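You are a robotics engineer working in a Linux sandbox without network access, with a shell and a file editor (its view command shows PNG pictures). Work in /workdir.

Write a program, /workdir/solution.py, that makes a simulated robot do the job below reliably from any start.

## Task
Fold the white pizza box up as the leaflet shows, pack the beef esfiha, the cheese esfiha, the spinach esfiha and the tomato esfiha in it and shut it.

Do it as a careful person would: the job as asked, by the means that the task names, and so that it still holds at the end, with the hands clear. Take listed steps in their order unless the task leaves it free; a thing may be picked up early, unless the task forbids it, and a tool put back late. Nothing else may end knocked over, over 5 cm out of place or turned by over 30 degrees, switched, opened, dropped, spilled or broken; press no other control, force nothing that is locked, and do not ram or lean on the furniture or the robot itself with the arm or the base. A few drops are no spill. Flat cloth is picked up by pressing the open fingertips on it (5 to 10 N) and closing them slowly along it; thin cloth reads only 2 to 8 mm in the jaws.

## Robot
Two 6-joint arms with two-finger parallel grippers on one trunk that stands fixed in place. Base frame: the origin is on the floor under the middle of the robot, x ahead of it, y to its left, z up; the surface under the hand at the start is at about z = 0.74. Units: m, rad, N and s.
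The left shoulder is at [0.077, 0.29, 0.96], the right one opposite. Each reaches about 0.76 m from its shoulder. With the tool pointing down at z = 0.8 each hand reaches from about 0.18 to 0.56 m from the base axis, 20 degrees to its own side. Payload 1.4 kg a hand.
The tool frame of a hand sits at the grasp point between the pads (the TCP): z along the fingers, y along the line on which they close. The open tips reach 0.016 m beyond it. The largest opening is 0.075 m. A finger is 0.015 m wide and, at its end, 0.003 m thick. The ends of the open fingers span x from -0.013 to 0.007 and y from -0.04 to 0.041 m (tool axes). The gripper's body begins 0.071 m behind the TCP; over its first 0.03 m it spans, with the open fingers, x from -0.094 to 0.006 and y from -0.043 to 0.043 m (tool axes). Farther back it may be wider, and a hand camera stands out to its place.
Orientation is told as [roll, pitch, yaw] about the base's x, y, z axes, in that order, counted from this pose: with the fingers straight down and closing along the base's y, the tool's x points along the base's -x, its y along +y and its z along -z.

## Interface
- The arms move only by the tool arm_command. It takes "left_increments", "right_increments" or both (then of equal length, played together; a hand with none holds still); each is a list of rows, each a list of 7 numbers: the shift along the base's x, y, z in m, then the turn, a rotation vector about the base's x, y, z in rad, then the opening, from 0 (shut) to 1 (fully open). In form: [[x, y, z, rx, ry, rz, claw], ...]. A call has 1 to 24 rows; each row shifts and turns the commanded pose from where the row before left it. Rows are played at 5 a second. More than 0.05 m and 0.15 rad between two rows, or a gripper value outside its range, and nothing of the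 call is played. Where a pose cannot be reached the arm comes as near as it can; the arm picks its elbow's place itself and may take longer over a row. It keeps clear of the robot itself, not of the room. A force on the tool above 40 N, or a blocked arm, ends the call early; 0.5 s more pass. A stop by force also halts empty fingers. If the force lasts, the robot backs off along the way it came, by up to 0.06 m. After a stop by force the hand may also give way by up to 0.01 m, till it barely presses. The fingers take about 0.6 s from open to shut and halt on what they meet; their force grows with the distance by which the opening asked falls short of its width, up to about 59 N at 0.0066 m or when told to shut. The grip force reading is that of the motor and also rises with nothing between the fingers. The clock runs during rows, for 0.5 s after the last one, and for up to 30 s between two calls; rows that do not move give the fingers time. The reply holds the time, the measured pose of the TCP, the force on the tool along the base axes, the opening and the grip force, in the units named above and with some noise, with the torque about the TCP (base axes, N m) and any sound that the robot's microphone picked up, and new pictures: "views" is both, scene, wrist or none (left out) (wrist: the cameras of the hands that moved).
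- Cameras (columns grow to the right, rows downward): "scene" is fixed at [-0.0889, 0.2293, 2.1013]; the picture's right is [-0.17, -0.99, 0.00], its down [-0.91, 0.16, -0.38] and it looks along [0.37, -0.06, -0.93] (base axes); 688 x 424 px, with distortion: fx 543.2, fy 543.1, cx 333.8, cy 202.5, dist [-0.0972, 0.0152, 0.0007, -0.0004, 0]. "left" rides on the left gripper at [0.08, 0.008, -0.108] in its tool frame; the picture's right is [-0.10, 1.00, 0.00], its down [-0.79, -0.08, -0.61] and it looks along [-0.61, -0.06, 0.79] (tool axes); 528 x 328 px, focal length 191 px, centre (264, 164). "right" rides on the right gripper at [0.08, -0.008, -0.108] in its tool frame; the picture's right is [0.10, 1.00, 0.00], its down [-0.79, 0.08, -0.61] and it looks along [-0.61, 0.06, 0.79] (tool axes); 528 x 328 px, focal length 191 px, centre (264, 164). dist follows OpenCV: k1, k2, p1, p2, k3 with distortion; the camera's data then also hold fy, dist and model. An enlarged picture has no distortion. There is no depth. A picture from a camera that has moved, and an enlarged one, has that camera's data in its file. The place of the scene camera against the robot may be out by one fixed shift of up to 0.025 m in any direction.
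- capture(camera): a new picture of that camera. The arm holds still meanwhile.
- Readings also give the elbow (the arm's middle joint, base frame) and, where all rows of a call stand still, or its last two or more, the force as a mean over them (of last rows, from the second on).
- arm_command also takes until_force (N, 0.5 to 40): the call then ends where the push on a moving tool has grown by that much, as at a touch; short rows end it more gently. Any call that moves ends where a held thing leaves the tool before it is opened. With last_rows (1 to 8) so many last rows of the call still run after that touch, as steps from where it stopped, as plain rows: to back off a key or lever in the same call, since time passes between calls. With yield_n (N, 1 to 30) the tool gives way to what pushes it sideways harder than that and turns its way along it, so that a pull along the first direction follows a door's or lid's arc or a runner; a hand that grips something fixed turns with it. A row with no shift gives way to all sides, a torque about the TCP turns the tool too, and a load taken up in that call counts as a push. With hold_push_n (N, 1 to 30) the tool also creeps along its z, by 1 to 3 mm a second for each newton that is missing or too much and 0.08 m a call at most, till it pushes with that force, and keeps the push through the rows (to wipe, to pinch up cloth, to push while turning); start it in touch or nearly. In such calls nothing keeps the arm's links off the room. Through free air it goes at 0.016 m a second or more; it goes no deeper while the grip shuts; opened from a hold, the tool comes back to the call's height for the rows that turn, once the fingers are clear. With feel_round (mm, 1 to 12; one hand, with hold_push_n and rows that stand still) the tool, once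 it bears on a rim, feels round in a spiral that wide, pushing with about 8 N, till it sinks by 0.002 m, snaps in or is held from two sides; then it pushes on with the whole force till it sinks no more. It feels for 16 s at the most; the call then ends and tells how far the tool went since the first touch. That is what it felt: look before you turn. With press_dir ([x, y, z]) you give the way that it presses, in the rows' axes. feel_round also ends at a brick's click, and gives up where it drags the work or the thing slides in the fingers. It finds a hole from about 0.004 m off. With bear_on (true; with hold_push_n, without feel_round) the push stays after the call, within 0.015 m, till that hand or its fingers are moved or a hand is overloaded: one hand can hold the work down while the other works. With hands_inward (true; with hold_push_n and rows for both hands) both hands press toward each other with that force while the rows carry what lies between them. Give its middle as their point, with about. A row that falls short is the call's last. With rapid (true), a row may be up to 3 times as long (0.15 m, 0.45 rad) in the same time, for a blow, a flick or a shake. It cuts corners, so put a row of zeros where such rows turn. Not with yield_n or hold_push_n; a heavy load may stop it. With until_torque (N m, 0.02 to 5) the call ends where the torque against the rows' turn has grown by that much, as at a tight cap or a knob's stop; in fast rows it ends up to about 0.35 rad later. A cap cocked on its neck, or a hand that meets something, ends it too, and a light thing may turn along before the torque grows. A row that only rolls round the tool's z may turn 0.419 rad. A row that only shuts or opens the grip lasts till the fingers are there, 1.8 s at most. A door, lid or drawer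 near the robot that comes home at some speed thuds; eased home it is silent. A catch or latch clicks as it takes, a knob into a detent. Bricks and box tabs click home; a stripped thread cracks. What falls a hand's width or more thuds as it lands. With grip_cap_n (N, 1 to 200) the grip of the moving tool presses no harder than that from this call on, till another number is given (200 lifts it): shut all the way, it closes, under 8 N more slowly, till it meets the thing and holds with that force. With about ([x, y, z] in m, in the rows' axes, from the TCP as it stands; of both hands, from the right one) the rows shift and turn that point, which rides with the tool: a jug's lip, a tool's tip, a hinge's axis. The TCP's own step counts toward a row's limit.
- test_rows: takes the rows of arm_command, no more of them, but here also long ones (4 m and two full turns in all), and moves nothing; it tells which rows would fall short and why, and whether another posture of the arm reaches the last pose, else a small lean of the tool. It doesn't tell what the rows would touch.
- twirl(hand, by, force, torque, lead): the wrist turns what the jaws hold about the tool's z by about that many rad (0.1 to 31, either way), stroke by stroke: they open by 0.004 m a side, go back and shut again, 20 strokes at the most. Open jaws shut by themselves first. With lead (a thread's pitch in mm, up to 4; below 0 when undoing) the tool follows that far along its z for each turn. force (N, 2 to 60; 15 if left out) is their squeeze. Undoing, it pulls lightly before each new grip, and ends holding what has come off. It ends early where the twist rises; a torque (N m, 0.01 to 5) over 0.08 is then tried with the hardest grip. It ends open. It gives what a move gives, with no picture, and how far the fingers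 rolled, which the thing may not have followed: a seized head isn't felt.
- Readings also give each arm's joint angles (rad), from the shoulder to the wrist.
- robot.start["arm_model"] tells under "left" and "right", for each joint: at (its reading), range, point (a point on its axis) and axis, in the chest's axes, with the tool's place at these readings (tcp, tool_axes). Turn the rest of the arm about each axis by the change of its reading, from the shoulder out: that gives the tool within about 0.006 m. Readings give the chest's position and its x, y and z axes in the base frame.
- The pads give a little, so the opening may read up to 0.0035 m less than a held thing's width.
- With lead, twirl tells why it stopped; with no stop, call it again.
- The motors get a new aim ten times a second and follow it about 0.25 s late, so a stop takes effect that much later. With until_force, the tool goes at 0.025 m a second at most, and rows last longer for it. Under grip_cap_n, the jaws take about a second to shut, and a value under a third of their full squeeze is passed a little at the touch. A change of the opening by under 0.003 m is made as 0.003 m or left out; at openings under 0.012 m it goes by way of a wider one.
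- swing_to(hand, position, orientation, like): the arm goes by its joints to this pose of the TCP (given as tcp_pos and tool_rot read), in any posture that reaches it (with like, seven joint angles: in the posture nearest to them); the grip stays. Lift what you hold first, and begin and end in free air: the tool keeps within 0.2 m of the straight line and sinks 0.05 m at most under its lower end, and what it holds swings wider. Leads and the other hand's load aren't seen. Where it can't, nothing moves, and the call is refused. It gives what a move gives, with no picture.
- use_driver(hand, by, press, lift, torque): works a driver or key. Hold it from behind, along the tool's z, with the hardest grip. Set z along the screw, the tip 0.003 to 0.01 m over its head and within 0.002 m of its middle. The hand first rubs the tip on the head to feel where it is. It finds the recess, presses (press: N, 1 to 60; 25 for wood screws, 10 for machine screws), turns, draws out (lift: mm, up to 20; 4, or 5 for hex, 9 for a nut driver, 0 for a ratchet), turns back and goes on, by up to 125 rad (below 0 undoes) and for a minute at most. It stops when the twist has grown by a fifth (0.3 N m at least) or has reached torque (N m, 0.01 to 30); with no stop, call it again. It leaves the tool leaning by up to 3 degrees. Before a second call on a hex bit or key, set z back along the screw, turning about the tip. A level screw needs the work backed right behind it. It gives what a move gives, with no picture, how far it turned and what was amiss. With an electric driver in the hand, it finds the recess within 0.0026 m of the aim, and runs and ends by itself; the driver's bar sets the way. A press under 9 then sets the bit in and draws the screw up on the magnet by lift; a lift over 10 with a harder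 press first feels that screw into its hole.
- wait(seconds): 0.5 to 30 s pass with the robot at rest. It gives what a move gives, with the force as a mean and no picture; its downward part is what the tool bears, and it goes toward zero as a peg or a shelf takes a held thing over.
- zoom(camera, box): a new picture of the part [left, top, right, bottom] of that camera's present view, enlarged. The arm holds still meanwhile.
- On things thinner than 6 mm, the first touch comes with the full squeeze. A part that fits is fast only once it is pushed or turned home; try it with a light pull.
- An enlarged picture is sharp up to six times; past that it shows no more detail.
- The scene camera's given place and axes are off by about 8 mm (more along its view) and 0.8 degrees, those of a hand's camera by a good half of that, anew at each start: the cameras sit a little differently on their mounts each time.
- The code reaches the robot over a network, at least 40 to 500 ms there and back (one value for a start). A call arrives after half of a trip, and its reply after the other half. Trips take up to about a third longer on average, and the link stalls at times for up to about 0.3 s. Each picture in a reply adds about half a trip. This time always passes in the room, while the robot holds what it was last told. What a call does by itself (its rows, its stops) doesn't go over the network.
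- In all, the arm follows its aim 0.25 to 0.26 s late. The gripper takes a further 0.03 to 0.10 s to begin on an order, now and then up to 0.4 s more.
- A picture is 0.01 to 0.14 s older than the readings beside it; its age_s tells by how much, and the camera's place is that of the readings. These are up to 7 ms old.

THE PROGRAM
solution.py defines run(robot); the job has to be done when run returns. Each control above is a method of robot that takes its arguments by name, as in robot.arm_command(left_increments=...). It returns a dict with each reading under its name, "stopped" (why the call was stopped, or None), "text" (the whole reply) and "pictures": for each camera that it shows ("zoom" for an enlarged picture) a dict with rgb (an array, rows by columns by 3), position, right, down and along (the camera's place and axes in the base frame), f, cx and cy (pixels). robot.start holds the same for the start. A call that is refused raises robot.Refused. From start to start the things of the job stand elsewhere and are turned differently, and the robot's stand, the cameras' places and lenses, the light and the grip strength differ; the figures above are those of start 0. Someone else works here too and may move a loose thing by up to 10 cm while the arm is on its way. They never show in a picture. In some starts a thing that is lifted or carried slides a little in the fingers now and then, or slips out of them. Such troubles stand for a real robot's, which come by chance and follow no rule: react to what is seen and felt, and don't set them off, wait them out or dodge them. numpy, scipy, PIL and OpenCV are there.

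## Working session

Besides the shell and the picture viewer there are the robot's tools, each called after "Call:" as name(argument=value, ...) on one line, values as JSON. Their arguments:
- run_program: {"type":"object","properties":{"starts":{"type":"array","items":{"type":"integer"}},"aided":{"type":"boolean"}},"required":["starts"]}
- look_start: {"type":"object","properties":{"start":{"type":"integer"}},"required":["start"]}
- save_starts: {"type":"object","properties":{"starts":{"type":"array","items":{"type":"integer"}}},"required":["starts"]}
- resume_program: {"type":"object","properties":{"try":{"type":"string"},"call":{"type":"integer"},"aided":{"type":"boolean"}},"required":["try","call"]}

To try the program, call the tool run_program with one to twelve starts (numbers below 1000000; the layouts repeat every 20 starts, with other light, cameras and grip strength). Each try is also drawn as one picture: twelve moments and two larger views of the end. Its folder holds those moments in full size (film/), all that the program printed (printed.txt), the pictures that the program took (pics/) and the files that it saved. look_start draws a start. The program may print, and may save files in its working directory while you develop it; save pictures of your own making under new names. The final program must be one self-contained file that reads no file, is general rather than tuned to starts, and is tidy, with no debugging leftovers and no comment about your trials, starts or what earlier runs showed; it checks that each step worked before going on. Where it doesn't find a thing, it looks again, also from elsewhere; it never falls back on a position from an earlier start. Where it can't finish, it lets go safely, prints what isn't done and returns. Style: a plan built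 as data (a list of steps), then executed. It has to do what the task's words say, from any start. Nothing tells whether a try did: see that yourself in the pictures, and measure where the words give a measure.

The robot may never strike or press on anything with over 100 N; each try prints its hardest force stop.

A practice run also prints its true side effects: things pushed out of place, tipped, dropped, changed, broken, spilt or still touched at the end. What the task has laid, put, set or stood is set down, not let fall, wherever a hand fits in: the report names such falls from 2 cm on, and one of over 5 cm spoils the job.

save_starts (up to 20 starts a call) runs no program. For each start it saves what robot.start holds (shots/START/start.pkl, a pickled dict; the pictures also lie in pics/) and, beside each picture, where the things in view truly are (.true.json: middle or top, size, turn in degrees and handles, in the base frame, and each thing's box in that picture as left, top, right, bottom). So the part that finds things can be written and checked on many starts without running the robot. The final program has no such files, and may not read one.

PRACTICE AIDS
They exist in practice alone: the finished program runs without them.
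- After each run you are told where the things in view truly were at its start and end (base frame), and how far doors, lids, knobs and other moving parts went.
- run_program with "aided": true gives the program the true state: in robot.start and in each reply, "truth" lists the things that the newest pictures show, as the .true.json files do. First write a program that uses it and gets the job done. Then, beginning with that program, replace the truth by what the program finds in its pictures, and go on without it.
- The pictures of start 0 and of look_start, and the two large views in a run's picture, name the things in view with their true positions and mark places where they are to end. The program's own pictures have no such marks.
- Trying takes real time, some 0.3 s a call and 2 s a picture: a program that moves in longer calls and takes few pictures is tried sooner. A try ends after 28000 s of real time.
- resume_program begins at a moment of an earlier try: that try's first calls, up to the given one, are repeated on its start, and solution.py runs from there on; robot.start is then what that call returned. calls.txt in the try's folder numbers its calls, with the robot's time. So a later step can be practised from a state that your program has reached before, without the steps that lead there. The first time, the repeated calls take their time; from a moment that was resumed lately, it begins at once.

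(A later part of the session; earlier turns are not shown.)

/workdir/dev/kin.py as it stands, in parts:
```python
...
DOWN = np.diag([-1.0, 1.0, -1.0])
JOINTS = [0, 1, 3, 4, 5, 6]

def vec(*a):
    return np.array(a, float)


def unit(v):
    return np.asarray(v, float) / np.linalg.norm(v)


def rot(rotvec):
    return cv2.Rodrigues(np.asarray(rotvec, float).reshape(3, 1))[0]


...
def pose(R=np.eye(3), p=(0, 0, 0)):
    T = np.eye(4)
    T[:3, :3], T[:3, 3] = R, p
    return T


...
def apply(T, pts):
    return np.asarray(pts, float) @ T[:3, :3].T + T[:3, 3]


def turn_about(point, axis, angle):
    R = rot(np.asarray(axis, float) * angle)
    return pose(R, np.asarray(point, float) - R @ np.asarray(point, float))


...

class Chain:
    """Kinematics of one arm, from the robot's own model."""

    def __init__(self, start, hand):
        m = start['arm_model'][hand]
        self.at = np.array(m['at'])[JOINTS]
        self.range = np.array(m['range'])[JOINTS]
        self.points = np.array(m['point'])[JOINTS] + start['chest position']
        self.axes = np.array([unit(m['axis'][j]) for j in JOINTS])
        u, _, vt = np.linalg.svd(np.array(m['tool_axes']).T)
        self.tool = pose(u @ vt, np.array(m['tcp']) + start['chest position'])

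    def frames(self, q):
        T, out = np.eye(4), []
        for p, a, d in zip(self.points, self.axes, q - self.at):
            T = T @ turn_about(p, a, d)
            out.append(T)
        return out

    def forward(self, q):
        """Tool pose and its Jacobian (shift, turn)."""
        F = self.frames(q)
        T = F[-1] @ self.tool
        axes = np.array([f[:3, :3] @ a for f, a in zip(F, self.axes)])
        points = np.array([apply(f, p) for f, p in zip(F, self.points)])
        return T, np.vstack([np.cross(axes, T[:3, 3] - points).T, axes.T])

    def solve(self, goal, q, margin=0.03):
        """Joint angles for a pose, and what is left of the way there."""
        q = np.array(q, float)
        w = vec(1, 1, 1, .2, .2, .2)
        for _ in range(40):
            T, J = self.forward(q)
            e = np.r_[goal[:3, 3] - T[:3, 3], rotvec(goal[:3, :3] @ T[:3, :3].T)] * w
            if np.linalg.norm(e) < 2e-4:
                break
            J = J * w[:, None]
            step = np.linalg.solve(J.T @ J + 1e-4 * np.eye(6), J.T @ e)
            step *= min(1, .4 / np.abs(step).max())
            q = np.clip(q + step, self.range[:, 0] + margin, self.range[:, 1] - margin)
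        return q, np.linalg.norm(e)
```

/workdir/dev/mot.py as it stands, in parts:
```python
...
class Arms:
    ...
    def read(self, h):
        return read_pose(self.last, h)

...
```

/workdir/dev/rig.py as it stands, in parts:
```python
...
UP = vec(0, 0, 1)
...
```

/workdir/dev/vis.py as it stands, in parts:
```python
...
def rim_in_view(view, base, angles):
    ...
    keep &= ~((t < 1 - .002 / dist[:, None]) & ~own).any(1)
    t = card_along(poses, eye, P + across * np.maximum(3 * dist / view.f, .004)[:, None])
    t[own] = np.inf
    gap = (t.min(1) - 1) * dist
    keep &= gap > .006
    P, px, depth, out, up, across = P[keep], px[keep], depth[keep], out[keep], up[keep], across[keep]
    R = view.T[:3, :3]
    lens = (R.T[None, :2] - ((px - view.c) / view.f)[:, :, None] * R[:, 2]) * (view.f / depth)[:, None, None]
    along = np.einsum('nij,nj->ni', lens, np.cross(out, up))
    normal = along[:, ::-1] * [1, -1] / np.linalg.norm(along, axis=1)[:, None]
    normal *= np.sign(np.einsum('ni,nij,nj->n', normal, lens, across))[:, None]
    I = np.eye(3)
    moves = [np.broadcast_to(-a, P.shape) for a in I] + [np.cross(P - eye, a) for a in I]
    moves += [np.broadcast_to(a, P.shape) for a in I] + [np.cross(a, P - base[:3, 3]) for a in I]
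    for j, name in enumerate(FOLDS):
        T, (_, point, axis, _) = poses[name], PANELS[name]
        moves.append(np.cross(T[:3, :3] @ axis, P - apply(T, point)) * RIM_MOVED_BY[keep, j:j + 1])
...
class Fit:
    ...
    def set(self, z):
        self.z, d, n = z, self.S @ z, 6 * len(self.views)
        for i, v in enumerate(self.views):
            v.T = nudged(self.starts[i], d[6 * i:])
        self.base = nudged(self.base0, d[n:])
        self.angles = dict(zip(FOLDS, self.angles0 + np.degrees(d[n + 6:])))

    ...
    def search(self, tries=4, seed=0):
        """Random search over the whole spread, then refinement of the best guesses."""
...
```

```bash
cd /workdir/dev; cat rig.py devlib.py devrig.py b.sh e9.py
```

```text
from world import *

TIP = vec(0, 0, .016)
UP = vec(0, 0, 1)
WIDE = .075
STIFFNESS = vec(165, 305, 280, 15.5, 14, 10)


def down(yaw=0., tilt=0., toward=0.):
    """Fingers down, turned by yaw, then leant so that they point toward a compass direction (degrees)."""
    return rot(tilt * DEG * vec(np.sin(toward * DEG), -np.cos(toward * DEG), 0)) @ rot([0, 0, yaw * DEG]) @ DOWN


def moved(T, by):
    return pose(T[:3, :3], T[:3, 3] + by)


def placed(R, point, at):
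    """The tool pose that puts a point of the hand at a place."""
    return pose(R, at - R @ point)


class Rig:
    """Moves the hands to true poses and keeps the world model up to date."""

    def __init__(self, robot):
        self.robot, self.last = robot, robot.start
        self.world = World(robot.start)
        self.aim = {h: read_pose(robot.start, h) for h in HANDS}
        self.goal = {h: self.aim[h].copy() for h in HANDS}
        self.grip = dict.fromkeys(HANDS, WIDE)

    def call(self, name, **kw):
        reply = getattr(self.robot, name)(**kw)
        if 'left_tcp_pos' in reply:
            self.last = reply
            self.world.note(reply)
        return reply

    def rebase(self, h):
        self.aim[h], self.goal[h] = self.world.read[h].copy(), self.world.tool(h)

    def play(self, paths, step=.03, turn=.12, **kw):
        """paths: hand -> list of (true pose, opening or None[, force of the fingertips]), played together. Returns why it stopped, or None."""
        rows, q = {h: [] for h in paths}, dict(self.world.q)
        for points in zip(*paths.values()):
            legs = {}
            for h, (T, grip, *push) in zip(paths, points):
                aim, q[h], short = self.world.aim_for(h, T, q[h])
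                if push:
                    aim = self.loaded(h, aim, q[h], push[0])
                if short > .003:
                    print('short', h, round(short, 3), np.round(q[h], 2))
                grip = self.grip[h] if grip is None else grip
                legs[h] = aim[:3, 3] - self.aim[h][:3, 3], rotvec(aim[:3, :3] @ self.aim[h][:3, :3].T), self.grip[h], grip
                self.aim[h], self.goal[h], self.grip[h] = aim, T, grip
            n = int(max(max(np.linalg.norm(s) / step, np.linalg.norm(r) / turn) for s, r, _, _ in legs.values())) + 1
            for h, (s, r, g0, g1) in legs.items():
                rows[h] += [[*(s / n).tolist(), *(r / n).tolist(), float(np.clip((g0 + (g1 - g0) * (i + 1) / n) / WIDE, 0, 1))] for i in range(n)]
        for i in range(0, len(rows[h]), 24):
            reply = self.call('arm_command', **{h + '_increments': r[i:i + 24] for h, r in rows.items()}, **kw)
            if reply['stopped'] or 'out of reach' in reply['text']:
                for h in rows:
                    self.rebase(h)
                return reply['stopped'] or 'out of reach'

    def loaded(self, h, aim, q, force):
        """The command with which the soft joints bring a force to bear at the fingertips."""
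        ch = self.world.chain[h]
        T, J = ch.forward(q)
        give = shifted(J, T[:3, :3] @ TIP)[:3].T @ force / STIFFNESS
        return ch.forward(q + give)[0] @ inv(T) @ aim

    def go(self, h, T, grip=None, force=(0, 0, 0), **kw):
        return self.play({h: [(T, grip, force)]}, **kw)

    def rows(self, h, n, shift=(0, 0, 0), turn=(0, 0, 0), grip=None, **kw):
        """A move from wherever the hand is told to be, in n equal rows."""
        self.grip[h] = self.grip[h] if grip is None else grip
        row = [*(vec(*shift) / n).tolist(), *(vec(*turn) / n).tolist(), float(np.clip(self.grip[h] / WIDE, 0, 1))]
        return self.call('arm_command', **{h + '_increments': [row] * n}, **kw)

    def joints_for(self, h, T, seed=None):
        """True joint angles for a pose, or None where it is out of reach."""
        ch = self.world.chain[h]
        to = T[:3, 3] - .2 * T[:3, 2] - ch.points[0]
        heading = np.arctan2(to[1], to[0]) * ch.axes[0][2]
        for q in [vec(heading, .7, 1.3, .9, 1.57, roll) for roll in (0, -1.5, 1.5)] if seed is None else [seed]:
            q, short = ch.solve(T, q, .06)
            if short < .001:
                return q

    def travel(self, h, T, grip=None, height=.16):
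        """Up, over by the joints, and down to T."""
        ch, here = self.world.chain[h], self.goal[h]
        ends = []
        for end in (here, T):
            rise = max(0, TABLE + height - end[2, 3])
            options = (moved(end, UP * rise + back * unit((ch.points[0] - end[:3, 3]) * (1, 1, 0))) for back in (0, .02, .04, .07, .1))
            ends.append(next(((o, q) for o in options for q in [self.joints_for(h, o)] if q is not None), None))
        (a, qa), (b, qb) = ends
        path = [a]
        n = int(np.abs(qb - qa).max() / .15) + 1
        for t in (np.arange(n) + 1) / n:
            mid = ch.forward(qa + (qb - qa) * t)[0]
            mid[2, 3] = max(mid[2, 3], min(a[2, 3], b[2, 3]))
            path.append(mid)
        return self.play({h: [(p, None) for p in path[:-1]] + [(b, grip), (T, grip)]}, step=.045, turn=.145)

    def picture(self, camera):
        return self.world.view(camera, self.call('capture', camera=camera)['pictures'][camera])

    def look(self, *cameras, tries=1):
        self.call('wait', seconds=.5)
        fit = self.world.fit([self.picture(c) for c in cameras], tries)
        if fit.share > .5:
            self.world.accept(fit)
        return fit

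    def at(self, u, v, z, R, point=TIP):
        """The tool pose that puts a point of the hand at (u, v) of the box, z above the table; R in the box's axes."""
        B = self.world.base
        return placed(B[:3, :3] @ R, point, apply(B, [u, v, z - CARD / 2]))
from world import *
TN={'left side':'sideN','right side':'sideF','left front ear':'fearN','right front ear':'fearF','left back ear':'bearN','right back ear':'bearF','front wall':'front','wall top':'top','inner wall':'inner','back wall':'back','lid':'lid','left lid wing':'wingN','right lid wing':'wingF','lid flap':'flap'}
def things(r):
    t=r.get('truth') or []
    return {x['name']:x for x in (t['things'] if isinstance(t,dict) else t)}
def true_angles(r):
    return {TN.get(k[16:],k[16:]):x['now'] for k,x in things(r).items() if 'now' in x}
def true_box(r):
    T=things(r)
    if 'white pizza box' not in T: return None
    b=T['white pizza box']; src=[[0,0]]; dst=[b['centre'][:2]]
    for k,p in (('left side',(-.0915,0)),('right side',(.0915,0)),('front wall',(0,-.0966)),('back wall',(0,.0966))):
        if 'white pizza box '+k in T: src.append(p); dst.append(T['white pizza box '+k]['pivot'][:2])
    src=np.array(src,float); dst=np.array(dst); yaw=np.radians(b['yaw'])
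    if len(src)>2:
        a=src-src.mean(0); c=dst-dst.mean(0)
        yaw=np.arctan2((a[:,0]*c[:,1]-a[:,1]*c[:,0]).sum(),(a*c).sum())
    t=dst.mean(0)-rot([0,0,yaw])[:2,:2]@src.mean(0)
    return box_pose(t[0],t[1],yaw)
def draw(fit_or_view, base=None, angles=None, found=None):
    v=fit_or_view; im=v.rgb.copy()
    im[v.hidden]=im[v.hidden]//2+np.uint8([0,0,60])
    rim=rim_in_view(v,base,angles)
    if len(rim['px']):
        off,clear=edge_offsets(v,rim,2)
        for p,o,c in zip(rim['px'],off,clear):
            cv2.circle(im,tuple(np.int32(np.round(p))),1,(0,220,0) if c>.3 and abs(o)<1.2 else (255,0,0),-1)
    return im
def sheet(ims,cols,path='/tmp/a.png',w=None):
    h,w0=ims[0].shape[:2]; w=w or w0; h=h*w//w0
    ims=[cv2.resize(i,(w,h),interpolation=cv2.INTER_AREA) for i in ims]
    while len(ims)%cols: ims.append(0*ims[0])
    cv2.imwrite(path,np.vstack([np.hstack(ims[i:i+cols]) for i in range(0,len(ims),cols)])[...,::-1])
from devlib import *
from rig import *
import pickle, os, time
np.set_printoptions(linewidth=200, suppress=True, precision=1)
class DevRig(Rig):
    def __init__(self, robot, resume=None):
        self.log=[]; self.n=0; self.n_img=0; self.quiet=False
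        if resume:
            d=pickle.load(open(resume,'rb'))
            class Fake: start=d['start']
            Rig.__init__(self,Fake); self.robot=robot; self.start=d['start']
            for k,v in d['world'].items(): setattr(self.world,k,v)
            for k,v in d['rig'].items(): setattr(self,k,v)
            self.grip={h:min(g,WIDE) for h,g in self.grip.items()}
            if 'left_tcp_pos' in robot.start: self.last=robot.start; self.world.note(robot.start)
        else:
            Rig.__init__(self,robot); self.start=robot.start
    def mark(self,name):
        w={k:v for k,v in vars(self.world).items() if k not in('chain',)}
        r={k:v for k,v in vars(self).items() if k not in('robot','world','log','start','n_img')}
        pickle.dump(dict(start=self.start,world=w,rig=r),open(f'state_{self.n}.pkl','wb')); print(f'== {name} @call {self.n}')
    def call(self,name,**kw):
        before=dict(x=self.world.x.copy(),P=self.world.P.astype('f4'),base=self.world.base.copy(),angles=dict(self.world.angles),seen_at=dict(self.world.seen_at)) if name in('capture','zoom') else None
        r=Rig.call(self,name,**kw); self.n+=1
        self.log.append((self.n,name,{k:v for k,v in kw.items() if 'incr' not in k},{k:v for k,v in r.items() if k!='pictures'},before,r.get('pictures'),{h:a.copy() for h,a in self.aim.items()}))
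        self.reply=r
        if r.get('stopped'): print('STOP',self.n,r['stopped'][:90])
        for line in r['text'].split('\n'):
            if any(w in line.lower() for w in('sound','click','thud','heard','out of reach')): print('HEARD',self.n,line.replace('hand out of reach, approached as far as the arm can','')[:150])
        if 'out of reach' in r['text']:
            self.short=getattr(self,'short',0)+1
            if self.short>2: self.save(); raise SystemExit
        return r
    def look(self,*cameras,**kw):
        T0={h:self.world.tool(h) for h in HANDS}
        f=Rig.look(self,*cameras,**kw)
        cv2.imwrite(f'fit_{self.n:03d}.jpg',np.hstack([cv2.resize(draw(v,f.base,f.angles),(528,328)) for v in f.views])[...,::-1])
        if not self.quiet: print('look',self.n,'%.2f'%f.share,*[str((self.world.tool(h)-T0[h])[:3,3]*1000) for h in cameras if h in HANDS],{k:round(a) for k,a in f.angles.items() if abs(a)>2})
        return f
    def tip(self,h,point=TIP):
        B=true_box(self.reply); B=self.world.base if B is None else B
        return (apply(inv(B)@self.world.tool(h),point)+[0,0,CARD/2])*1000
    def say(self,tag,*hands):
        B=true_box(self.reply); T=things(self.reply).get('white pizza box',{})
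        s='' if B is None else 'box%s t%s'%(np.r_[(B-self.world.base)[:2,3]*1000,np.degrees(rotvec(B[:3,:3]@self.world.base[:3,:3].T)[2])],T.get('tilt'))
        print(self.n,tag,*['%s%s F%s'%(h[0],self.tip(h),np.round(self.last.get(h+'_mean force',self.last[h+'_force']))) for h in hands],s,{k:round(a) for k,a in true_angles(self.reply).items() if abs(a)>1})
    def save(self):
        pickle.dump(self.log,open('log.pkl','wb'))
def calibrate(A):
    W=A.world; W.base=true_box(A.start)
    park={'left':pose(down(30),[0.25,0.5,.95]),'right':pose(down(0),[0.3,-0.3,.95])}
    A.go('right',park['right'])
    for h,ps in (('left',[(0,.08,.14,down(-30)),(0,.05,.04,down(0)),(-.02,0,.1,down(60)),(0,0,.08,down(-80))]),('right',[(0,-.08,.14,down(70,20,70)),(0,-.06,.04,down(70,20,70)),(0,-.12,.08,down(10,10,70))])):
        for i,p in enumerate(ps):
            A.go(h,A.at(*p),WIDE); A.look(h,tries=2)
            if i==1:
                ok=W.see_tips(h,A.call('zoom',camera=h,box=[170,110,358,227])['pictures']['zoom']); print('tips',ok,W.tip_miss,W.x[ARM[h]+24:ARM[h]+27]*1000)
        A.go(h,pose(A.goal[h][:3,:3],A.goal[h][:3,3]+[0,0,.08])); A.go(h,park[h])

def sync(A):
    B=true_box(A.reply)
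    if B is not None: A.world.base=B
    A.world.angles.update(true_angles(A.reply))
#!/bin/bash
cd /workdir/dev; sed -i 's/(kin|mot|/(devrig|kin|mot|/;s/devrig|devrig|/devrig|/' build.sh; ./build.sh kin.py model.py vis.py world.py rig.py devlib.py devrig.py "$@"
def run(robot):
    A=DevRig(robot,resume='/workdir/runs/014_start17/state_60.pkl'); A.reply=robot.start; W=A.world; sync(A)
    A.travel('left',A.at(-.13,.16,.15,down(-90)))
    R=down(70,42,60)
    A.travel('right',A.at(0.045,-.055,.02,R),0); A.look('right'); T=A.at(0.045,-.055,.006,R); A.go('right',T)
    for N in (8,16,24,30): A.go('right',T,force=-UP*N); A.say('hold%d'%N,'right')
    sync(A)
    R=down(-90,14,0); g=.03; pad=vec(0,-g/2,.016)
    A.travel('left',A.at(-.148,.04,.03,R,pad),g); A.go('left',A.at(-.148,.04,.006,R,pad)); A.mark('ready')
    ang=lambda:round(true_angles(A.reply).get('sideN',-1),1)
    def P(phi,push=.0):
        f=phi*DEG; z=min(.033,.048*np.sin(f)-.009); top=.0015+.048*np.sin(f)
        return A.at(-.0915-.048*np.cos(f)-.0015*np.sin(f)+(top-z)*np.tan(14*DEG)*(phi<80)+push,.04,z,R,pad)
    def F(phi):
        f=min(phi+(20 if phi<60 else 0),90)*DEG; return W.base[:3,:3]@vec(np.sin(f),0,np.cos(f))*min(7,(phi-10)*.25)
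    for phi,hold in ((45,0),(60,0),(60,10),(75,0),(90,0),(90,10),(105,0),(120,0)):
        cur=ang(); A.play({'left':[(P(f),None,F(f)) for f in list(np.arange(cur,phi,6))+[phi]]}); a1=ang()
        if hold: A.call('wait',seconds=hold)
        f=np.round(W.base[:3,:3].T@A.last['left_force']); tp=A.tip('left',pad); a2=ang(); A.go('left',moved(P(max(25,phi*.45),-.015),UP*.005)); print(A.n,phi,hold,a1,a2,f,tp,'->',ang(),(true_box(A.reply)-W.base)[:2,3]*1000); sync(A)
        if W.base[0,3]>.42: break
    A.save()
```

```bash
cd /workdir; ls start0/pics shots/17 shots/17/pics runs/020_start17 | head -60; python -c "
import json
d=json.load(open('shots/17/pics/000_scene.true.json'))
t=d['things'] if isinstance(d,dict) else d
for x in t: print(json.dumps(x)[:330])
" | head -c 7000
```

```text
runs/020_start17:
calls.txt
film
film.png
fit_064.jpg
log.pkl
pics
printed.txt
solution.py
state_71.pkl

shots/17:
pics
start.pkl

shots/17/pics:
000_left.json
000_left.png
000_left.true.json
000_right.json
000_right.png
000_right.true.json
000_scene.json
000_scene.png
000_scene.true.json

start0/pics:
000_left.json
000_left.png
000_right.json
000_right.png
000_scene.json
000_scene.png
{"name": "white pizza box", "centre": [0.381, 0.153, 0.741], "size": [0.183, 0.193, 0.003], "yaw": 14.0, "tilt": 0, "foot_top_z": [0.74, 0.743], "box": [231, 136, 323, 209]}
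{"name": "beef esfiha", "centre": [0.253, -0.211, 0.752], "size": [0.054, 0.054, 0.017], "yaw": -97.0, "tilt": 0, "foot_top_z": [0.744, 0.761], "box": [421, 219, 448, 244]}
{"name": "white pizza box inside", "top": [0.381, 0.155, 0.743], "size": [0.156, 0.156], "yaw": 14.0}
{"name": "cheese esfiha", "centre": [0.327, -0.163, 0.752], "size": [0.054, 0.054, 0.017], "yaw": -27.0, "tilt": 0, "foot_top_z": [0.744, 0.761], "box": [402, 183, 428, 208]}
{"name": "spinach esfiha", "centre": [0.388, -0.227, 0.752], "size": [0.054, 0.054, 0.017], "yaw": 43.0, "tilt": 0, "foot_top_z": [0.744, 0.761], "box": [432, 159, 458, 183]}
{"name": "tomato esfiha", "centre": [0.462, -0.179, 0.752], "size": [0.054, 0.054, 0.017], "yaw": 113.0, "tilt": 0, "foot_top_z": [0.744, 0.761], "box": [412, 124, 437, 149]}
{"name": "esfiha tray", "centre": [0.358, -0.195, 0.744], "size": [0.155, 0.3, 0.008], "yaw": -97.0, "tilt": 0, "foot_top_z": [0.74, 0.748], "box": [383, 113, 467, 257]}
{"name": "white pizza box left side", "centre": [0.269, 0.125, 0.741], "moves": "turns", "axis": [-0.24, 0.97, 0.0], "pivot": [0.293, 0.131, 0.741], "now": 0.0, "shut_open": [90.0, 0.0], "box": [237, 194, 325, 230]}
{"name": "white pizza box left front ear", "centre": [0.299, 0.006, 0.741], "handles": [[0.314, -0.013, 0.741]], "moves": "turns", "axis": [-0.97, -0.24, 0.0], "pivot": [0.291, 0.035, 0.741], "now": -0.0, "shut_open": [90.0, 0.0], "box": [322, 192, 351, 215]}
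{"name": "white pizza box front wall", "centre": [0.41, 0.036, 0.741], "moves": "turns", "axis": [-0.97, -0.24, 0.0], "pivot": [0.405, 0.059, 0.741], "now": -0.0, "shut_open": [90.0, 0.0], "box": [318, 111, 345, 194]}
{"name": "white pizza box wall top", "centre": [0.417, 0.009, 0.741], "moves": "turns", "axis": [-0.97, -0.24, 0.0], "pivot": [0.416, 0.013, 0.741], "now": -0.0, "shut_open": [90.0, 0.0], "box": [331, 113, 347, 190]}
{"name": "white pizza box inner wall", "centre": [0.424, -0.017, 0.741], "handles": [[0.427, -0.032, 0.741]], "moves": "turns", "axis": [-0.97, -0.24, 0.0], "pivot": [0.418, 0.006, 0.741], "now": 0.0, "shut_open": [90.0, 0.0], "box": [334, 111, 368, 189]}
{"name": "white pizza box left back ear", "centre": [0.24, 0.242, 0.741], "handles": [[0.245, 0.264, 0.741]], "moves": "turns", "axis": [0.97, 0.24, 0.0], "pivot": [0.246, 0.216, 0.741], "now": 0.0, "shut_open": [90.0, 0.0], "box": [213, 210, 240, 231]}
{"name": "white pizza box back wall", "centre": [0.352, 0.27, 0.741], "moves": "turns", "axis": [0.97, 0.24, 0.0], "pivot": [0.358, 0.247, 0.741], "now": -0.0, "shut_open": [90.0, 0.0], "box": [212, 169, 236, 212]}
{"name": "white pizza box right side", "centre": [0.494, 0.181, 0.741], "moves": "turns", "axis": [0.24, -0.97, 0.0], "pivot": [0.47, 0.175, 0.741], "now": 0.0, "shut_open": [90.0, 0.0]}
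{"name": "white pizza box right front ear", "centre": [0.523, 0.062, 0.741], "handles": [[0.524, 0.039, 0.741]], "moves": "turns", "axis": [-0.97, -0.24, 0.0], "pivot": [0.517, 0.091, 0.741], "now": -0.0, "shut_open": [90.0, 0.0], "box": [310, 94, 335, 112]}
```

View /workdir/start0/pics/000_scene.png

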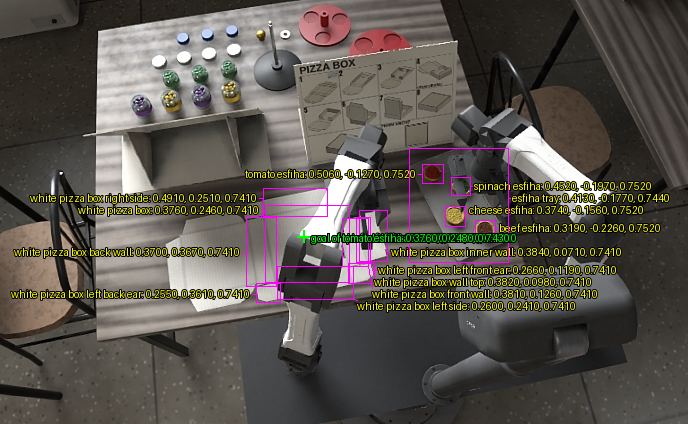

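```bash
cd /workdir; ls pics | head; ls runs; ls runs/001*/pics runs/002*/pics | head -40; python -c "
import json
d=json.load(open('shots/17/pics/000_scene.true.json'))
t=d['things'] if isinstance(d,dict) else d
for x in t[16:]: print(json.dumps(x)[:330])
" | head -c 4000
```

```text
002_start11
003_start17
004_start17
005_start0
005_start17
006_start17
007_start17
008_start17
009_start17
010_start17
011_start17
012_start17
013_start17
014_start17
015_start17
016_start17
017_start17
018_start17
019_start17
020_start17
021_start17
runs/002_start11/pics:
000_left.json
000_left.png
000_right.json
000_right.png
000_scene.json
000_scene.png
001_zoom.json
001_zoom.png
002_zoom.json
002_zoom.png
003_zoom.json
003_zoom.png
004_zoom.json
004_zoom.png
005_zoom.json
005_zoom.png
006_zoom.json
006_zoom.pngls: cannot access 'runs/001*/pics': No such file or directory
```

```bash
cd /workdir; python - <<'E'
import cv2,glob,numpy as np
fs=sorted(glob.glob('runs/002_start11/pics/*zoom.png'))
ims=[cv2.resize(cv2.imread(f),(400,260)) for f in fs]
while len(ims)%3: ims.append(ims[0]*0)
cv2.imwrite('/tmp/a.png',np.vstack([np.hstack(ims[i:i+3]) for i in range(0,len(ims),3)]))
print(fs)
E
```

```text
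['runs/002_start11/pics/001_zoom.png', 'runs/002_start11/pics/002_zoom.png', 'runs/002_start11/pics/003_zoom.png', 'runs/002_start11/pics/004_zoom.png', 'runs/002_start11/pics/005_zoom.png', 'runs/002_start11/pics/006_zoom.png']
```

View /tmp/a.png

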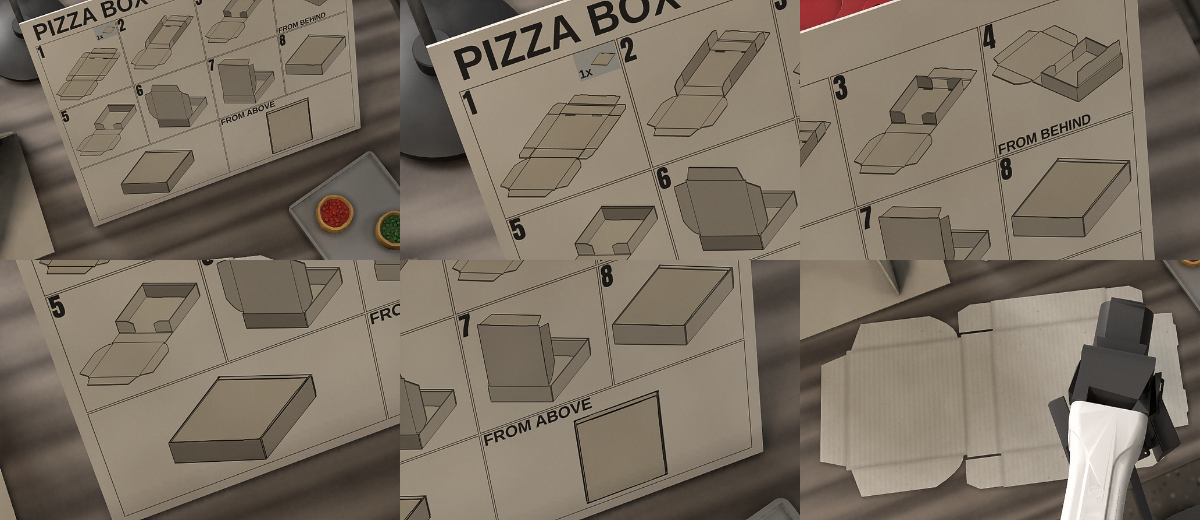

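```bash
cd /workdir; cat dev/e10.py; python - <<'E'
import json,glob,pickle
import numpy as np
for s in range(20):
    T={}
    for f in glob.glob(f'shots/{s}/pics/*.true.json'):
        d=json.load(open(f)); t=d['things'] if isinstance(d,dict) else d
        for x in t: T[x['name']]=x
    b=T.get('white pizza box'); tr=T.get('esfiha tray')
    oth=[(k,x['centre'][:2],x.get('yaw')) for k,x in T.items() if 'pizza box' not in k and 'esfiha' not in k]
    print(s,b and (b['centre'][:2],b['yaw']),tr and (tr['centre'][:2],tr['yaw']),oth[:3])
d=json.load(open('shots/17/pics/000_scene.true.json')); t=d['things'] if isinstance(d,dict) else d
print([x['name'] for x in t][16:])
for s in (0,3,5):
  for f in glob.glob(f'shots/{s}/pics/*.true.json'):
    d=json.load(open(f)); t=d['things'] if isinstance(d,dict) else d
    for x in t:
        if 'lid' in x['name'] and s==0: print(json.dumps(x)[:300])
c=pickle.load(open('runs/021_start17/col.pkl','rb'))
import collections,re
print(collections.Counter(re.sub(r'[\d.]+(, \d+)*','#',x[4])[:150] for x in c).most_common(12))
E
```

```text
def run(robot):
    A=Rig(robot); W=A.world; W.x[:]=0; rng=np.random.default_rng(1); out=[]
    T0={h:read_pose(robot.start,h) for h in HANDS}
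    def row(a,b): return [*(b-a)[:3,3].tolist(),*rotvec(b[:3,:3]@a[:3,:3].T).tolist(),g]
    def sample(h,p):
        for _ in range(30):
            R=down(rng.uniform(-130,100) if h=='left' else rng.uniform(-60,140),rng.uniform(0,35) if h=='left' else rng.uniform(0,60),rng.uniform(-180,180) if h=='left' else rng.uniform(0,130))
            if A.joints_for(h,pose(R,p)) is not None: return pose(R,p)
    for i in range(700):
        g=1. if i%2 else 0.
        if i%5==4:
            h='left'; R=T0['right'].copy(); R[:3,3]=(.3,-.4,1.)
            p=vec(rng.uniform(.36,.42),rng.uniform(-.05,.5),rng.uniform(.76,.82)); d=vec(-1,0,0)
        else:
            R=sample('right',vec(rng.uniform(.3,.5),rng.uniform(-.05,.2),rng.uniform(.755,.8)))
            if R is None: continue
            a=rng.uniform(0,np.pi); d=-vec(np.cos(a),np.sin(a),0); p=R[:3,3]-d*.27+[0,0,rng.uniform(0,.06)]+rng.normal(size=3)*[.02,.02,0]
        L=sample('left',p)
        if L is None: continue
        M=moved(T0['left'],[0,.3,0]); z=[0,0,0,0,0,0,g]
        l=[row(T0['left'],M),z,row(M,L)]+[[*(d*.012).tolist(),0,0,0,g]]*20
        r=[z,row(T0['right'],R)]+[z]*21
        try: t=robot.test_rows(left_increments=l,right_increments=r)['text']
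        except robot.Refused as e: t='REFUSED '+str(e)
        out.append((L,R,d,g,t))
    pickle.dump(out,open('col.pkl','wb')); print(len(out)); print(out[0][4][:900]); print(out[3][4][:500])
0 ([0.376, 0.246], 3.0) ([0.413, -0.177], -78.0) []
1 ([0.283, 0.127], 0.0) ([0.352, -0.257], -150.0) []
2 ([0.276, 0.16], 9.0) ([0.344, -0.205], 109.0) []
3 ([0.475, 0.131], -1.0) ([0.51, -0.21], 107.0) []
4 ([0.304, 0.214], -24.0) ([0.341, -0.113], -86.0) []
5 ([0.507, 0.164], -1.0) ([0.451, -0.131], 78.0) []
6 ([0.512, 0.13], 9.0) ([0.525, -0.189], -97.0) []
7 ([0.377, 0.209], -1.0) ([0.396, -0.12], 68.0) []
8 ([0.457, 0.051], 19.0) ([0.439, -0.297], 120.0) []
9 ([0.387, 0.103], -14.0) ([0.472, -0.209], -77.0) []
10 ([0.51, 0.199], 18.0) None []
11 ([0.484, 0.151], -15.0) ([0.504, -0.184], -76.0) []
12 ([0.468, 0.239], 16.0) ([0.505, -0.145], -84.0) []
13 ([0.343, 0.181], 19.0) ([0.361, -0.198], -74.0) []
14 ([0.42, 0.145], -15.0) ([0.465, -0.202], -71.0) []
15 ([0.414, 0.112], -13.0) ([0.458, -0.229], 90.0) []
16 ([0.456, 0.131], 23.0) ([0.512, -0.164], 93.0) []
17 ([0.381, 0.153], 14.0) ([0.358, -0.195], -97.0) []
18 ([0.421, 0.049], -6.0) ([0.405, -0.253], -102.0) []
19 ([0.479, 0.188], -5.0) ([0.462, -0.202], -87.0) []
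[]
[('left hand would fall short: row # (row #: the arm would meet the other arm; short by # m and # rad; another posture of the arm reaches the last pose)', 227), ("left hand would fall short: row # (row #: the arm would meet the robot's body; short by # m and # rad; no clear posture reaches the last pose from her", 133), ('every row is in reach', 123), ("left hand would fall short: row # (row #: the arm would meet the robot's body; short by # m and # rad; another posture of the arm reaches the last pos", 115), ('left hand would fall short: row # (row #: joint # at its end (# is at the shoulder); short by # m and # rad; no clear posture reaches the last pose fr', 27), ('left hand would fall short: row # (row #: the arm would meet the other arm; short by # m and # rad; no clear posture reaches the last pose from here; ', 23), ("right hand would fall short: row # (row #: the arm would meet the robot's body; short by # m and # rad; no clear posture reaches the last pose from he", 3), ('left hand would fall short: row # (row #: the arm would meet the other arm; short by # m and # rad; another posture of the arm reaches the last pose)\n', 2), ("left hand would fall short: row # (row #: the arm can't take that pose from this posture; short by # m and # rad; another posture of the arm reaches t", 2), ('left hand would fall short: row # (row #: the arm would meet the other arm; short by # m and # rad; no clear posture reaches the last pose from here)', 1)]
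```

```bash
cd /workdir/dev; python - <<'E'
from kin import *
import pickle
np.set_printoptions(precision=4,suppress=True,linewidth=200)
for s in (17,3):
  st=pickle.load(open(f'../shots/{s}/start.pkl','rb'))
  for h in ('left','right'):
    ch=Chain(st,h)
    q=vec(0,0,0,0,0,0); q[4]=np.pi/2
    F=ch.frames(q)
    print(h,st['chest position'],np.array(st['chest axes']).ravel()); 
    if s==17:
      print(ch.range.T)
      for f,p,a in zip(F,ch.points,ch.axes): print(apply(f,p),f[:3,:3]@a)
      print(ch.forward(q)[0][:3])
    else: print(ch.points[0])
print(sorted(set((round(pickle.load(open(f'../shots/{s}/start.pkl','rb'))['chest position'][2],3)) for s in range(20))))
E
```

```text
left [0.0002, -0.0001, 0.9601] [ 1.     -0.0004  0.      0.0004  1.      0.      0.      0.      1.    ]
[[-2.5831 -1.5359  0.0349 -1.5359  0.0349 -2.0595]
 [ 3.0194  2.0595  3.0543  1.5359  3.1067  2.0595]]
[0.0602 0.2999 0.9192] [ 0.  0. -1.]
[0.0802 0.2998 0.9601] [0. 1. 0.]
[0.0802 0.2999 1.2241] [ 0.  1. -0.]
[0.0203 0.2998 1.4691] [0. 1. 0.]
[-0.0192  0.2999  1.543 ] [-1.  0. -0.]
[0.0203 0.2999 1.5784] [ 0.0001 -0.     -1.    ]
[[ 1.     -0.0001 -0.0001  0.0642]
 [ 0.0001  1.      0.      0.2999]
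 [ 0.0001 -0.      1.      1.7093]]
right [0.0002, -0.0001, 0.9601] [ 1.     -0.0004  0.      0.0004  1.      0.      0.      0.      1.    ]
[[-2.5831 -1.5359  0.0349 -1.5359  0.0349 -2.0595]
 [ 3.0194  2.0595  3.0543  1.5359  3.1067  2.0595]]
[ 0.0602 -0.3001  0.9192] [0. 0. 1.]
[ 0.0802 -0.3001  0.9601] [0. 1. 0.]
[ 0.0802 -0.3001  1.2241] [0. 1. 0.]
[ 0.0202 -0.3     1.469 ] [ 0.  1. -0.]
[-0.0193 -0.3001  1.5431] [ 1. -0. -0.]
[ 0.0202 -0.3001  1.5783] [ 0. -0.  1.]
[[ 1.     -0.      0.      0.0642]
 [ 0.      1.     -0.     -0.3001]
 [-0.      0.      1.      1.7094]]
left [-0.0001, -0.0, 0.96] [ 1.     -0.0004  0.      0.0004  1.      0.      0.      0.      1.    ]
[0.0599 0.3    0.9191]
right [-0.0001, -0.0, 0.96] [ 1.     -0.0004  0.      0.0004  1.      0.      0.      0.      1.    ]
[ 0.0599 -0.3     0.9191]
[0.96]
```

```bash
cd /workdir/dev; python - <<'E'
import re
s=open('kin.py').read()
i=s.index('class Chain:')
s=s[:i]+'''class Chain:
    """Kinematics of one arm, from the robot's own model: a turret, three parallel joints, a side joint and a roll."""

    def __init__(self, start, hand):
        m = start['arm_model'][hand]
        self.at = np.array(m['at'])[JOINTS]
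        self.range = np.array(m['range'])[JOINTS]
        self.points = np.array(m['point'])[JOINTS] + start['chest position']
        self.axes = np.array([unit(m['axis'][j]) for j in JOINTS])
        u, _, vt = np.linalg.svd(np.array(m['tool_axes']).T)
        self.tool = pose(u @ vt, np.array(m['tcp']) + start['chest position'])
        upright = self.frames(vec(0, 0, 0, 0, np.pi / 2, 0))
        self.stack = np.array([apply(f, p) for f, p in zip(upright, self.points)])
        self.stack[4, 0], self.stack[5] = self.stack[5, 0], (upright[-1] @ self.tool)[:3, 3]
        self.sense = np.sign(self.axes[0][2])

    def frames(self, q):
        T, out = np.eye(4), []
        for p, a, d in zip(self.points, self.axes, q - self.at):
            T = T @ turn_about(p, a, d)
            out.append(T)
        return out

    def forward(self, q):
        """Tool pose and its Jacobian (shift, turn)."""
        F = self.frames(q)
        T = F[-1] @ self.tool
        axes = np.array([f[:3, :3] @ a for f, a in zip(F, self.axes)])
        points = np.array([apply(f, p) for f, p in zip(F, self.points)])
        return T, np.vstack([np.cross(axes, T[:3, 3] - points).T, axes.T])

    def solve(self, T):
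        """For tool poses (..., 4, 4): the joint angles, the room left to the limits (m) and the frames of the links."""
        out, upper, fore, wrist, hand = np.diff(self.stack, axis=0)
        x, y, z, p = np.moveaxis(T[..., :3, :], -1, 0)
        knot = p - hand[2] * z - hand[0] * x
        to = knot - self.stack[0]
        heading = np.arctan2(to[..., 1], to[..., 0])
        ahead = np.stack([np.cos(heading), np.sin(heading), 0 * heading], -1)
        side = np.cross(UP, ahead)
        pitch = np.arctan2(dot(z, ahead), z[..., 2])
        a, b = dot(to, ahead) - out[0] - wrist[2] * np.sin(pitch), to[..., 2] - out[2] - wrist[2] * np.cos(pitch)
        l1, l2, crook = upper[2], np.linalg.norm(fore), np.arctan2(-fore[0], fore[2])
        bend = np.arccos(np.clip((a * a + b * b - l1 * l1 - l2 * l2) / (2 * l1 * l2), -1, 1))
        lean = np.arctan2(a, b) - np.arctan2(l2 * np.sin(bend), l1 + l2 * np.cos(bend))

        def link(angle, origin):
            along = ahead * np.sin(angle)[..., None] + UP * np.cos(angle)[..., None]
            return np.stack([np.cross(side, along), side, along, origin], -1)
        last = link(pitch, knot)
        elbow = self.stack[0] + out[0] * ahead + out[2] * UP + l1 * link(lean, knot)[..., 2]
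        pin = last[..., 0]
        q = np.stack([self.sense * heading, lean, bend + crook, (pitch - lean - bend - crook + np.pi) % (2 * np.pi) - np.pi,
                      np.arccos(np.clip(self.sense * dot(z, side), -1, 1)), self.sense * np.arctan2(-dot(pin, y), dot(pin, x))], -1)
        room = np.minimum(l1 + l2 - np.hypot(a, b), .1 * np.minimum(q - self.range[:, 0], self.range[:, 1] - q).min(-1))
        return q, room, [link(lean + bend + crook, elbow), last, np.stack([pin, np.cross(z, pin), z, knot], -1), T[..., :3, :]]
'''
s=s.replace("JOINTS = [","UP = np.array([0., 0., 1.])\nJOINTS = [")
s=s.replace("def rot(rotvec)","def dot(a, b):\n    return (a * b).sum(-1)\n\n\ndef rot(rotvec)")
open('kin_old.py','w').write(open('kin.py').read())
open('kin.py','w').write(s)
E
cat > t14.py <<'E'
from kin import *
import pickle
np.set_printoptions(precision=4,suppress=True,linewidth=200)
st=pickle.load(open('../shots/17/start.pkl','rb')); rng=np.random.default_rng(0)
for h in ('left','right'):
    ch=Chain(st,h)
    for i in range(4):
        q=vec(.3,.7,1.3,.6,1.57,0)+rng.uniform(-.6,.6,6)
        T=ch.forward(q)[0]; q2,room,F=ch.solve(T)
        print(q2-q,room,F[0][:,3]-apply(ch.frames(q)[2],ch.points[2]))
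E
python t14.py
```

```text
[ 0.0001 -0.0001  0.0003 -0.0003  0.0001 -0.0002] 0.016644775295253433 [-0. -0.  0.]
[ 0.0001 -0.0001  0.0002 -0.0001  0.     -0.0001] 0.041388232385566215 [-0. -0.  0.]
[ 0.0001 -0.0001  0.0002 -0.0002  0.0001 -0.0001] 0.1100743554192571 [-0. -0.  0.]
[ 0.0001 -0.0001  0.0004 -0.0003  0.0001 -0.0002] 0.01567583145607021 [-0. -0.  0.]
[-0.      0.0005 -0.0006  0.0001  0.     -0.    ] 0.035881472423248684 [ 0.0001 -0.     -0.    ]
[-0.      0.0008 -0.0014  0.0007  0.      0.    ] 0.024624540236701686 [ 0.0001  0.     -0.0001]
[-0.      0.0004 -0.0007  0.0003  0.     -0.    ] 0.08916710941209281 [ 0.     -0.     -0.0001]
[-0.      0.0006 -0.0009  0.0003  0.      0.    ] 0.04672876080190694 [ 0.0001  0.     -0.    ]
```

```bash
cd /workdir/dev; cat > t15.py <<'E'
from kin import *
import pickle,re
from scipy.optimize import least_squares
np.set_printoptions(precision=1,suppress=True,linewidth=200)
st=pickle.load(open('../shots/17/start.pkl','rb')); C={h:Chain(st,h) for h in('left','right')}
c=pickle.load(open('../runs/021_start17/col.pkl','rb'))
rows=[]
for L,R,d,g,t in c:
    if 'right hand would' in t: continue
    m=re.search(r'\(row (\d+): ([^;]*)',t)
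    k,why=(int(m[1]),m[2]) if m else (24,'ok')
    kind='arm' if 'other arm' in why else 'body' if 'body' in why else 'ok'
    def at(r): T=L.copy(); T[:3,3]+=d*.012*(r-3); return T
    if k>3: rows.append((at(k-1),R,g,'free',kind))
    if kind!='ok' and k>3: rows.append((at(k),R,g,kind,kind))
L=np.array([r[0] for r in rows]); R=np.array([r[1] for r in rows]); G=np.array([r[2] for r in rows]); K=np.array([r[3] for r in rows])
print({k:(K==k).sum() for k in set(K)})
FL=C['left'].solve(L)[2]; FR=C['right'].solve(R)[2]
S0=[(0,0,0,0,45),(0,-20,0,80,35),(0,-45,0,160,35),(0,-60,0,245,40),(1,0,0,-74,35),(1,-40,0,0,35),(1,-70,0,0,30),(2,0,0,0,35),(2,0,0,40,35),
    (3,-44,0,-100,35),(3,-70,30,-75,25),(3,-70,-30,-75,25),(3,-15,30,-75,25),(3,-15,-30,-75,25),(3,90,0,-115,28),(3,40,0,-125,18),(3,-20,0,-30,22),(3,0,0,0,12)]
S0=np.array(S0,float); link=S0[:,0].astype(int); fing=np.arange(len(S0))>=len(S0)-2
def centres(F,S,G,mirror):
    out=[]
    for l,s,f in zip(link,S,fing):
        for sg in ((-1,1) if f else (0,)):
            p=np.tile(s[:3]/1000,(len(G),1)); p[:,1]+=sg*G*.0375
            out.append(np.einsum('nij,nj->ni',F[l][:,:,:3],p)+F[l][:,:,3])
    return np.stack(out,1), np.repeat(S[:,3],np.where(fing,2,1))/1000
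def gaps(x):
    S=x[:-4].reshape(-1,4); X0,Z0,Y0,mg=x[-4:]/1000
    a,r=centres(FL,S,G,1); b,_=centres(FR,S,G,-1)
    arm=(np.linalg.norm(a[:,:,None]-b[:,None],axis=-1)-r[:,None]-r).min((1,2))-mg
    e=np.stack([a[...,0]-X0,np.abs(a[...,1])-Y0,np.abs(a[...,2]-Z0+.01)-.01],-1)
    body=(np.linalg.norm(np.maximum(e,0),axis=-1)+np.minimum(e.max(-1),0)-r).min(1)-mg
    return arm*1000,body*1000
x0=np.r_[S0[:,1:].ravel(),130,905,400,10]
def res(x):
    arm,body=gaps(x)
    free=K=='free'
    return np.r_[np.minimum(arm[free],0),np.minimum(body[free],0),np.maximum(arm[K=='arm'],0),np.maximum(body[K=='body'],0),(x-x0)*np.r_[np.full(len(x)-4,.12),.01,.01,.01,.5]]
r=least_squares(res,x0,loss='soft_l1',f_scale=4,diff_step=None,x_scale=10,max_nfev=60)
print(np.c_[link,r.x[:-4].reshape(-1,4)].round(0).astype(int).tolist(),r.x[-4:])
arm,body=gaps(r.x)
for n,v in (('free arm',arm[K=='free']),('free body',body[K=='free']),('hit arm',-arm[K=='arm']),('hit body',-body[K=='body'])): print(n,np.percentile(v,[0,1,3,10,50]))
i=np.flatnonzero((K=='body')&(body>12)); print(len(i)); print(np.c_[L[i,:3,3]*1000,np.degrees(C['left'].solve(L[i])[0])][:12])
E
time python t15.py
```

```text
{np.str_('free'): np.int64(511), np.str_('body'): np.int64(122), np.str_('arm'): np.int64(240)}
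[[0, 0, 0, 0, 45], [0, -20, 0, 80, 35], [0, -32, -7, 138, 40], [0, -50, 4, 260, 67], [1, 0, 0, -74, 35], [1, -56, 5, -8, 57], [1, -74, 2, 43, 31], [2, -1, -23, 33, 32], [2, 20, -3, 47, 31], [3, -67, -1, -102, 26], [3, -64, 84, -58, 24], [3, -74, -30, -71, 21], [3, -16, 29, -89, 28], [3, -15, -29, -74, 26], [3, 97, 5, -89, 27], [3, 20, -6, -144, 16], [3, -17, -33, -59, 25], [3, -2, -19, -19, 26]] [279.9 883.6 506.2 -33.4]
free arm [-9.2 -6.8 -4.9 -0.8 10.1]
free body [-25.8  -4.3  -2.6  -0.8  42.3]
hit arm [-22.9 -15.9  -8.   -2.7   3.9]
hit body [-6.3 -6.1 -5.5 -3.7 -0.1]
0
[]
real	0m55.784s
user	0m49.059s
sys	0m11.594s
```

```bash
cd /workdir/dev; python - <<'E'
exec(open('t15.py').read().split('S0=[')[0])
i=np.flatnonzero(K=='body'); q=np.degrees(C['left'].solve(L[i])[0])
cam=L[i,:3,3]+L[i,:3,:3]@vec(.09,0,-.115); 
A=np.c_[L[i,:3,3]*1000,FL[1][i,:,3]*1000,cam*1000,q].round().astype(int)
A=A[np.argsort(A[:,1])]
print(A[::3])
E
```

```text
{np.str_('free'): np.int64(511), np.str_('arm'): np.int64(240), np.str_('body'): np.int64(122)}
[[ 274  -43  760  276  -54  932  182 -119  845   59   46   91   48  106   96]
 [ 208  -23  801  227   -7  971  160   86  886   61   25  117   21   83    3]
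 [ 216  -14  816  207    9  986  143   90  887   63   18  125   15   92    9]
 [ 266   -1  774  209  -10  936  278  101  877   64   30  121   14   98  -51]
 [ 220    8  808  189   66  967  123  -44  903   61   11  139   12  104  109]
 [ 166   22  787  222    0  949   88  -24  902   62   33  111   49   91   76]
 [ 220   44  791  216    3  958  219  136  904   62   27  117   35   90  -29]
 [ 216   49  802  199   17  970  113  101  892   64   21  123   30  106   26]
 [ 184   74  785  228   88  951  110   25  901   52   19  133   32   90   81]
 [ 226   79  814  212  135  976  173  207  859   47   -1  152   -3   77  -14]
 [ 173   90  796  291  128  915  156   88  942   37   32  125   43   64   49]
 [ 172  101  760  250   55  907  113   29  873   52   38  117   51   93   71]
 [ 197  120  770  251  160  928  140   75  897   36   18  142   23   82   74]
 [ 234  133  785  247  122  956  302  227  874   44   15  135   32   75  -78]
 [ 179  148  793  211   63  939   86   65  869   58   29  123   56  111   78]
 [ 224  159  763  234  128  932  249  256  869   45   17  141   23   83  -54]
 [ 219  163  810  223  121  977  181  248  923   48    7  139   31   93  -23]
 [ 231  176  816  224  275  956  242  132  955    9   -5  158   23   70  107]
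 [ 211  182  794  238  228  958  199   98  913   22    3  150   31   87   97]
 [ 202  222  762  219  167  924  115  252  876   40   14  150   18  102    5]
 [ 201  233  809  246  293  964  166  176  939    2    1  150   35   82   57]
 [ 249  252  801  234  208  967  297  327  917   28    2  149   32   91  -91]
 [ 215  261  788  235  225  955  182  347  901   23    2  152   26   88  -44]
 [ 195  265  783  225  201  939   98  243  889   31    9  151   27  109   21]
 [ 177  278  801  263  251  948  136  317  936   13   12  144   41   88  -16]
 [ 189  293  800  265  290  955  125  269  929    3    8  146   37   93   13]
 [ 213  299  790  229  299  962  238  184  876    0   -2  154   35  105   99]
 [ 203  312  791  274  270  942  256  403  892    8   17  140   48   86  -86]
 [ 184  322  778  267  349  926  145  277  911  -13   18  144   35   93   19]
 [ 243  324  773  173  232  900  183  375  896   31   11  173  -19  119  -61]
 [ 203  328  793  246  342  959  166  238  902  -13    2  150   32   99   44]
 [ 230  335  816  198  438  950  183  295  948  -45    6  150   30   64   34]
 [ 232  352  784  171  350  945  160  459  853  -24  -18  173    6   68  -91]
 [ 196  357  807  237  368  974  181  473  894  -21    2  147   46   77  -93]
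 [ 206  377  760  242  367  928  209  256  843  -20   11  152   20  110   61]
 [ 204  385  808  237  390  977  143  473  907  -27    1  146   39   79  -74]
 [ 233  407  793  192  358  953  184  492  902  -24  -13  167    9   85 -103]
 [ 260  430  768  227  497  923  165  381  867  -50   20  140   15   67    4]
 [ 180  455  801  214  444  970   88  478  912  -43    3  147   29   88  -58]
 [ 193  480  788  262  413  931  169  522  926  -29   17  142   28  108  -78]
 [ 191  495  790  220  430  947  137  544  917  -39    6  151   17   98  -92]]
```

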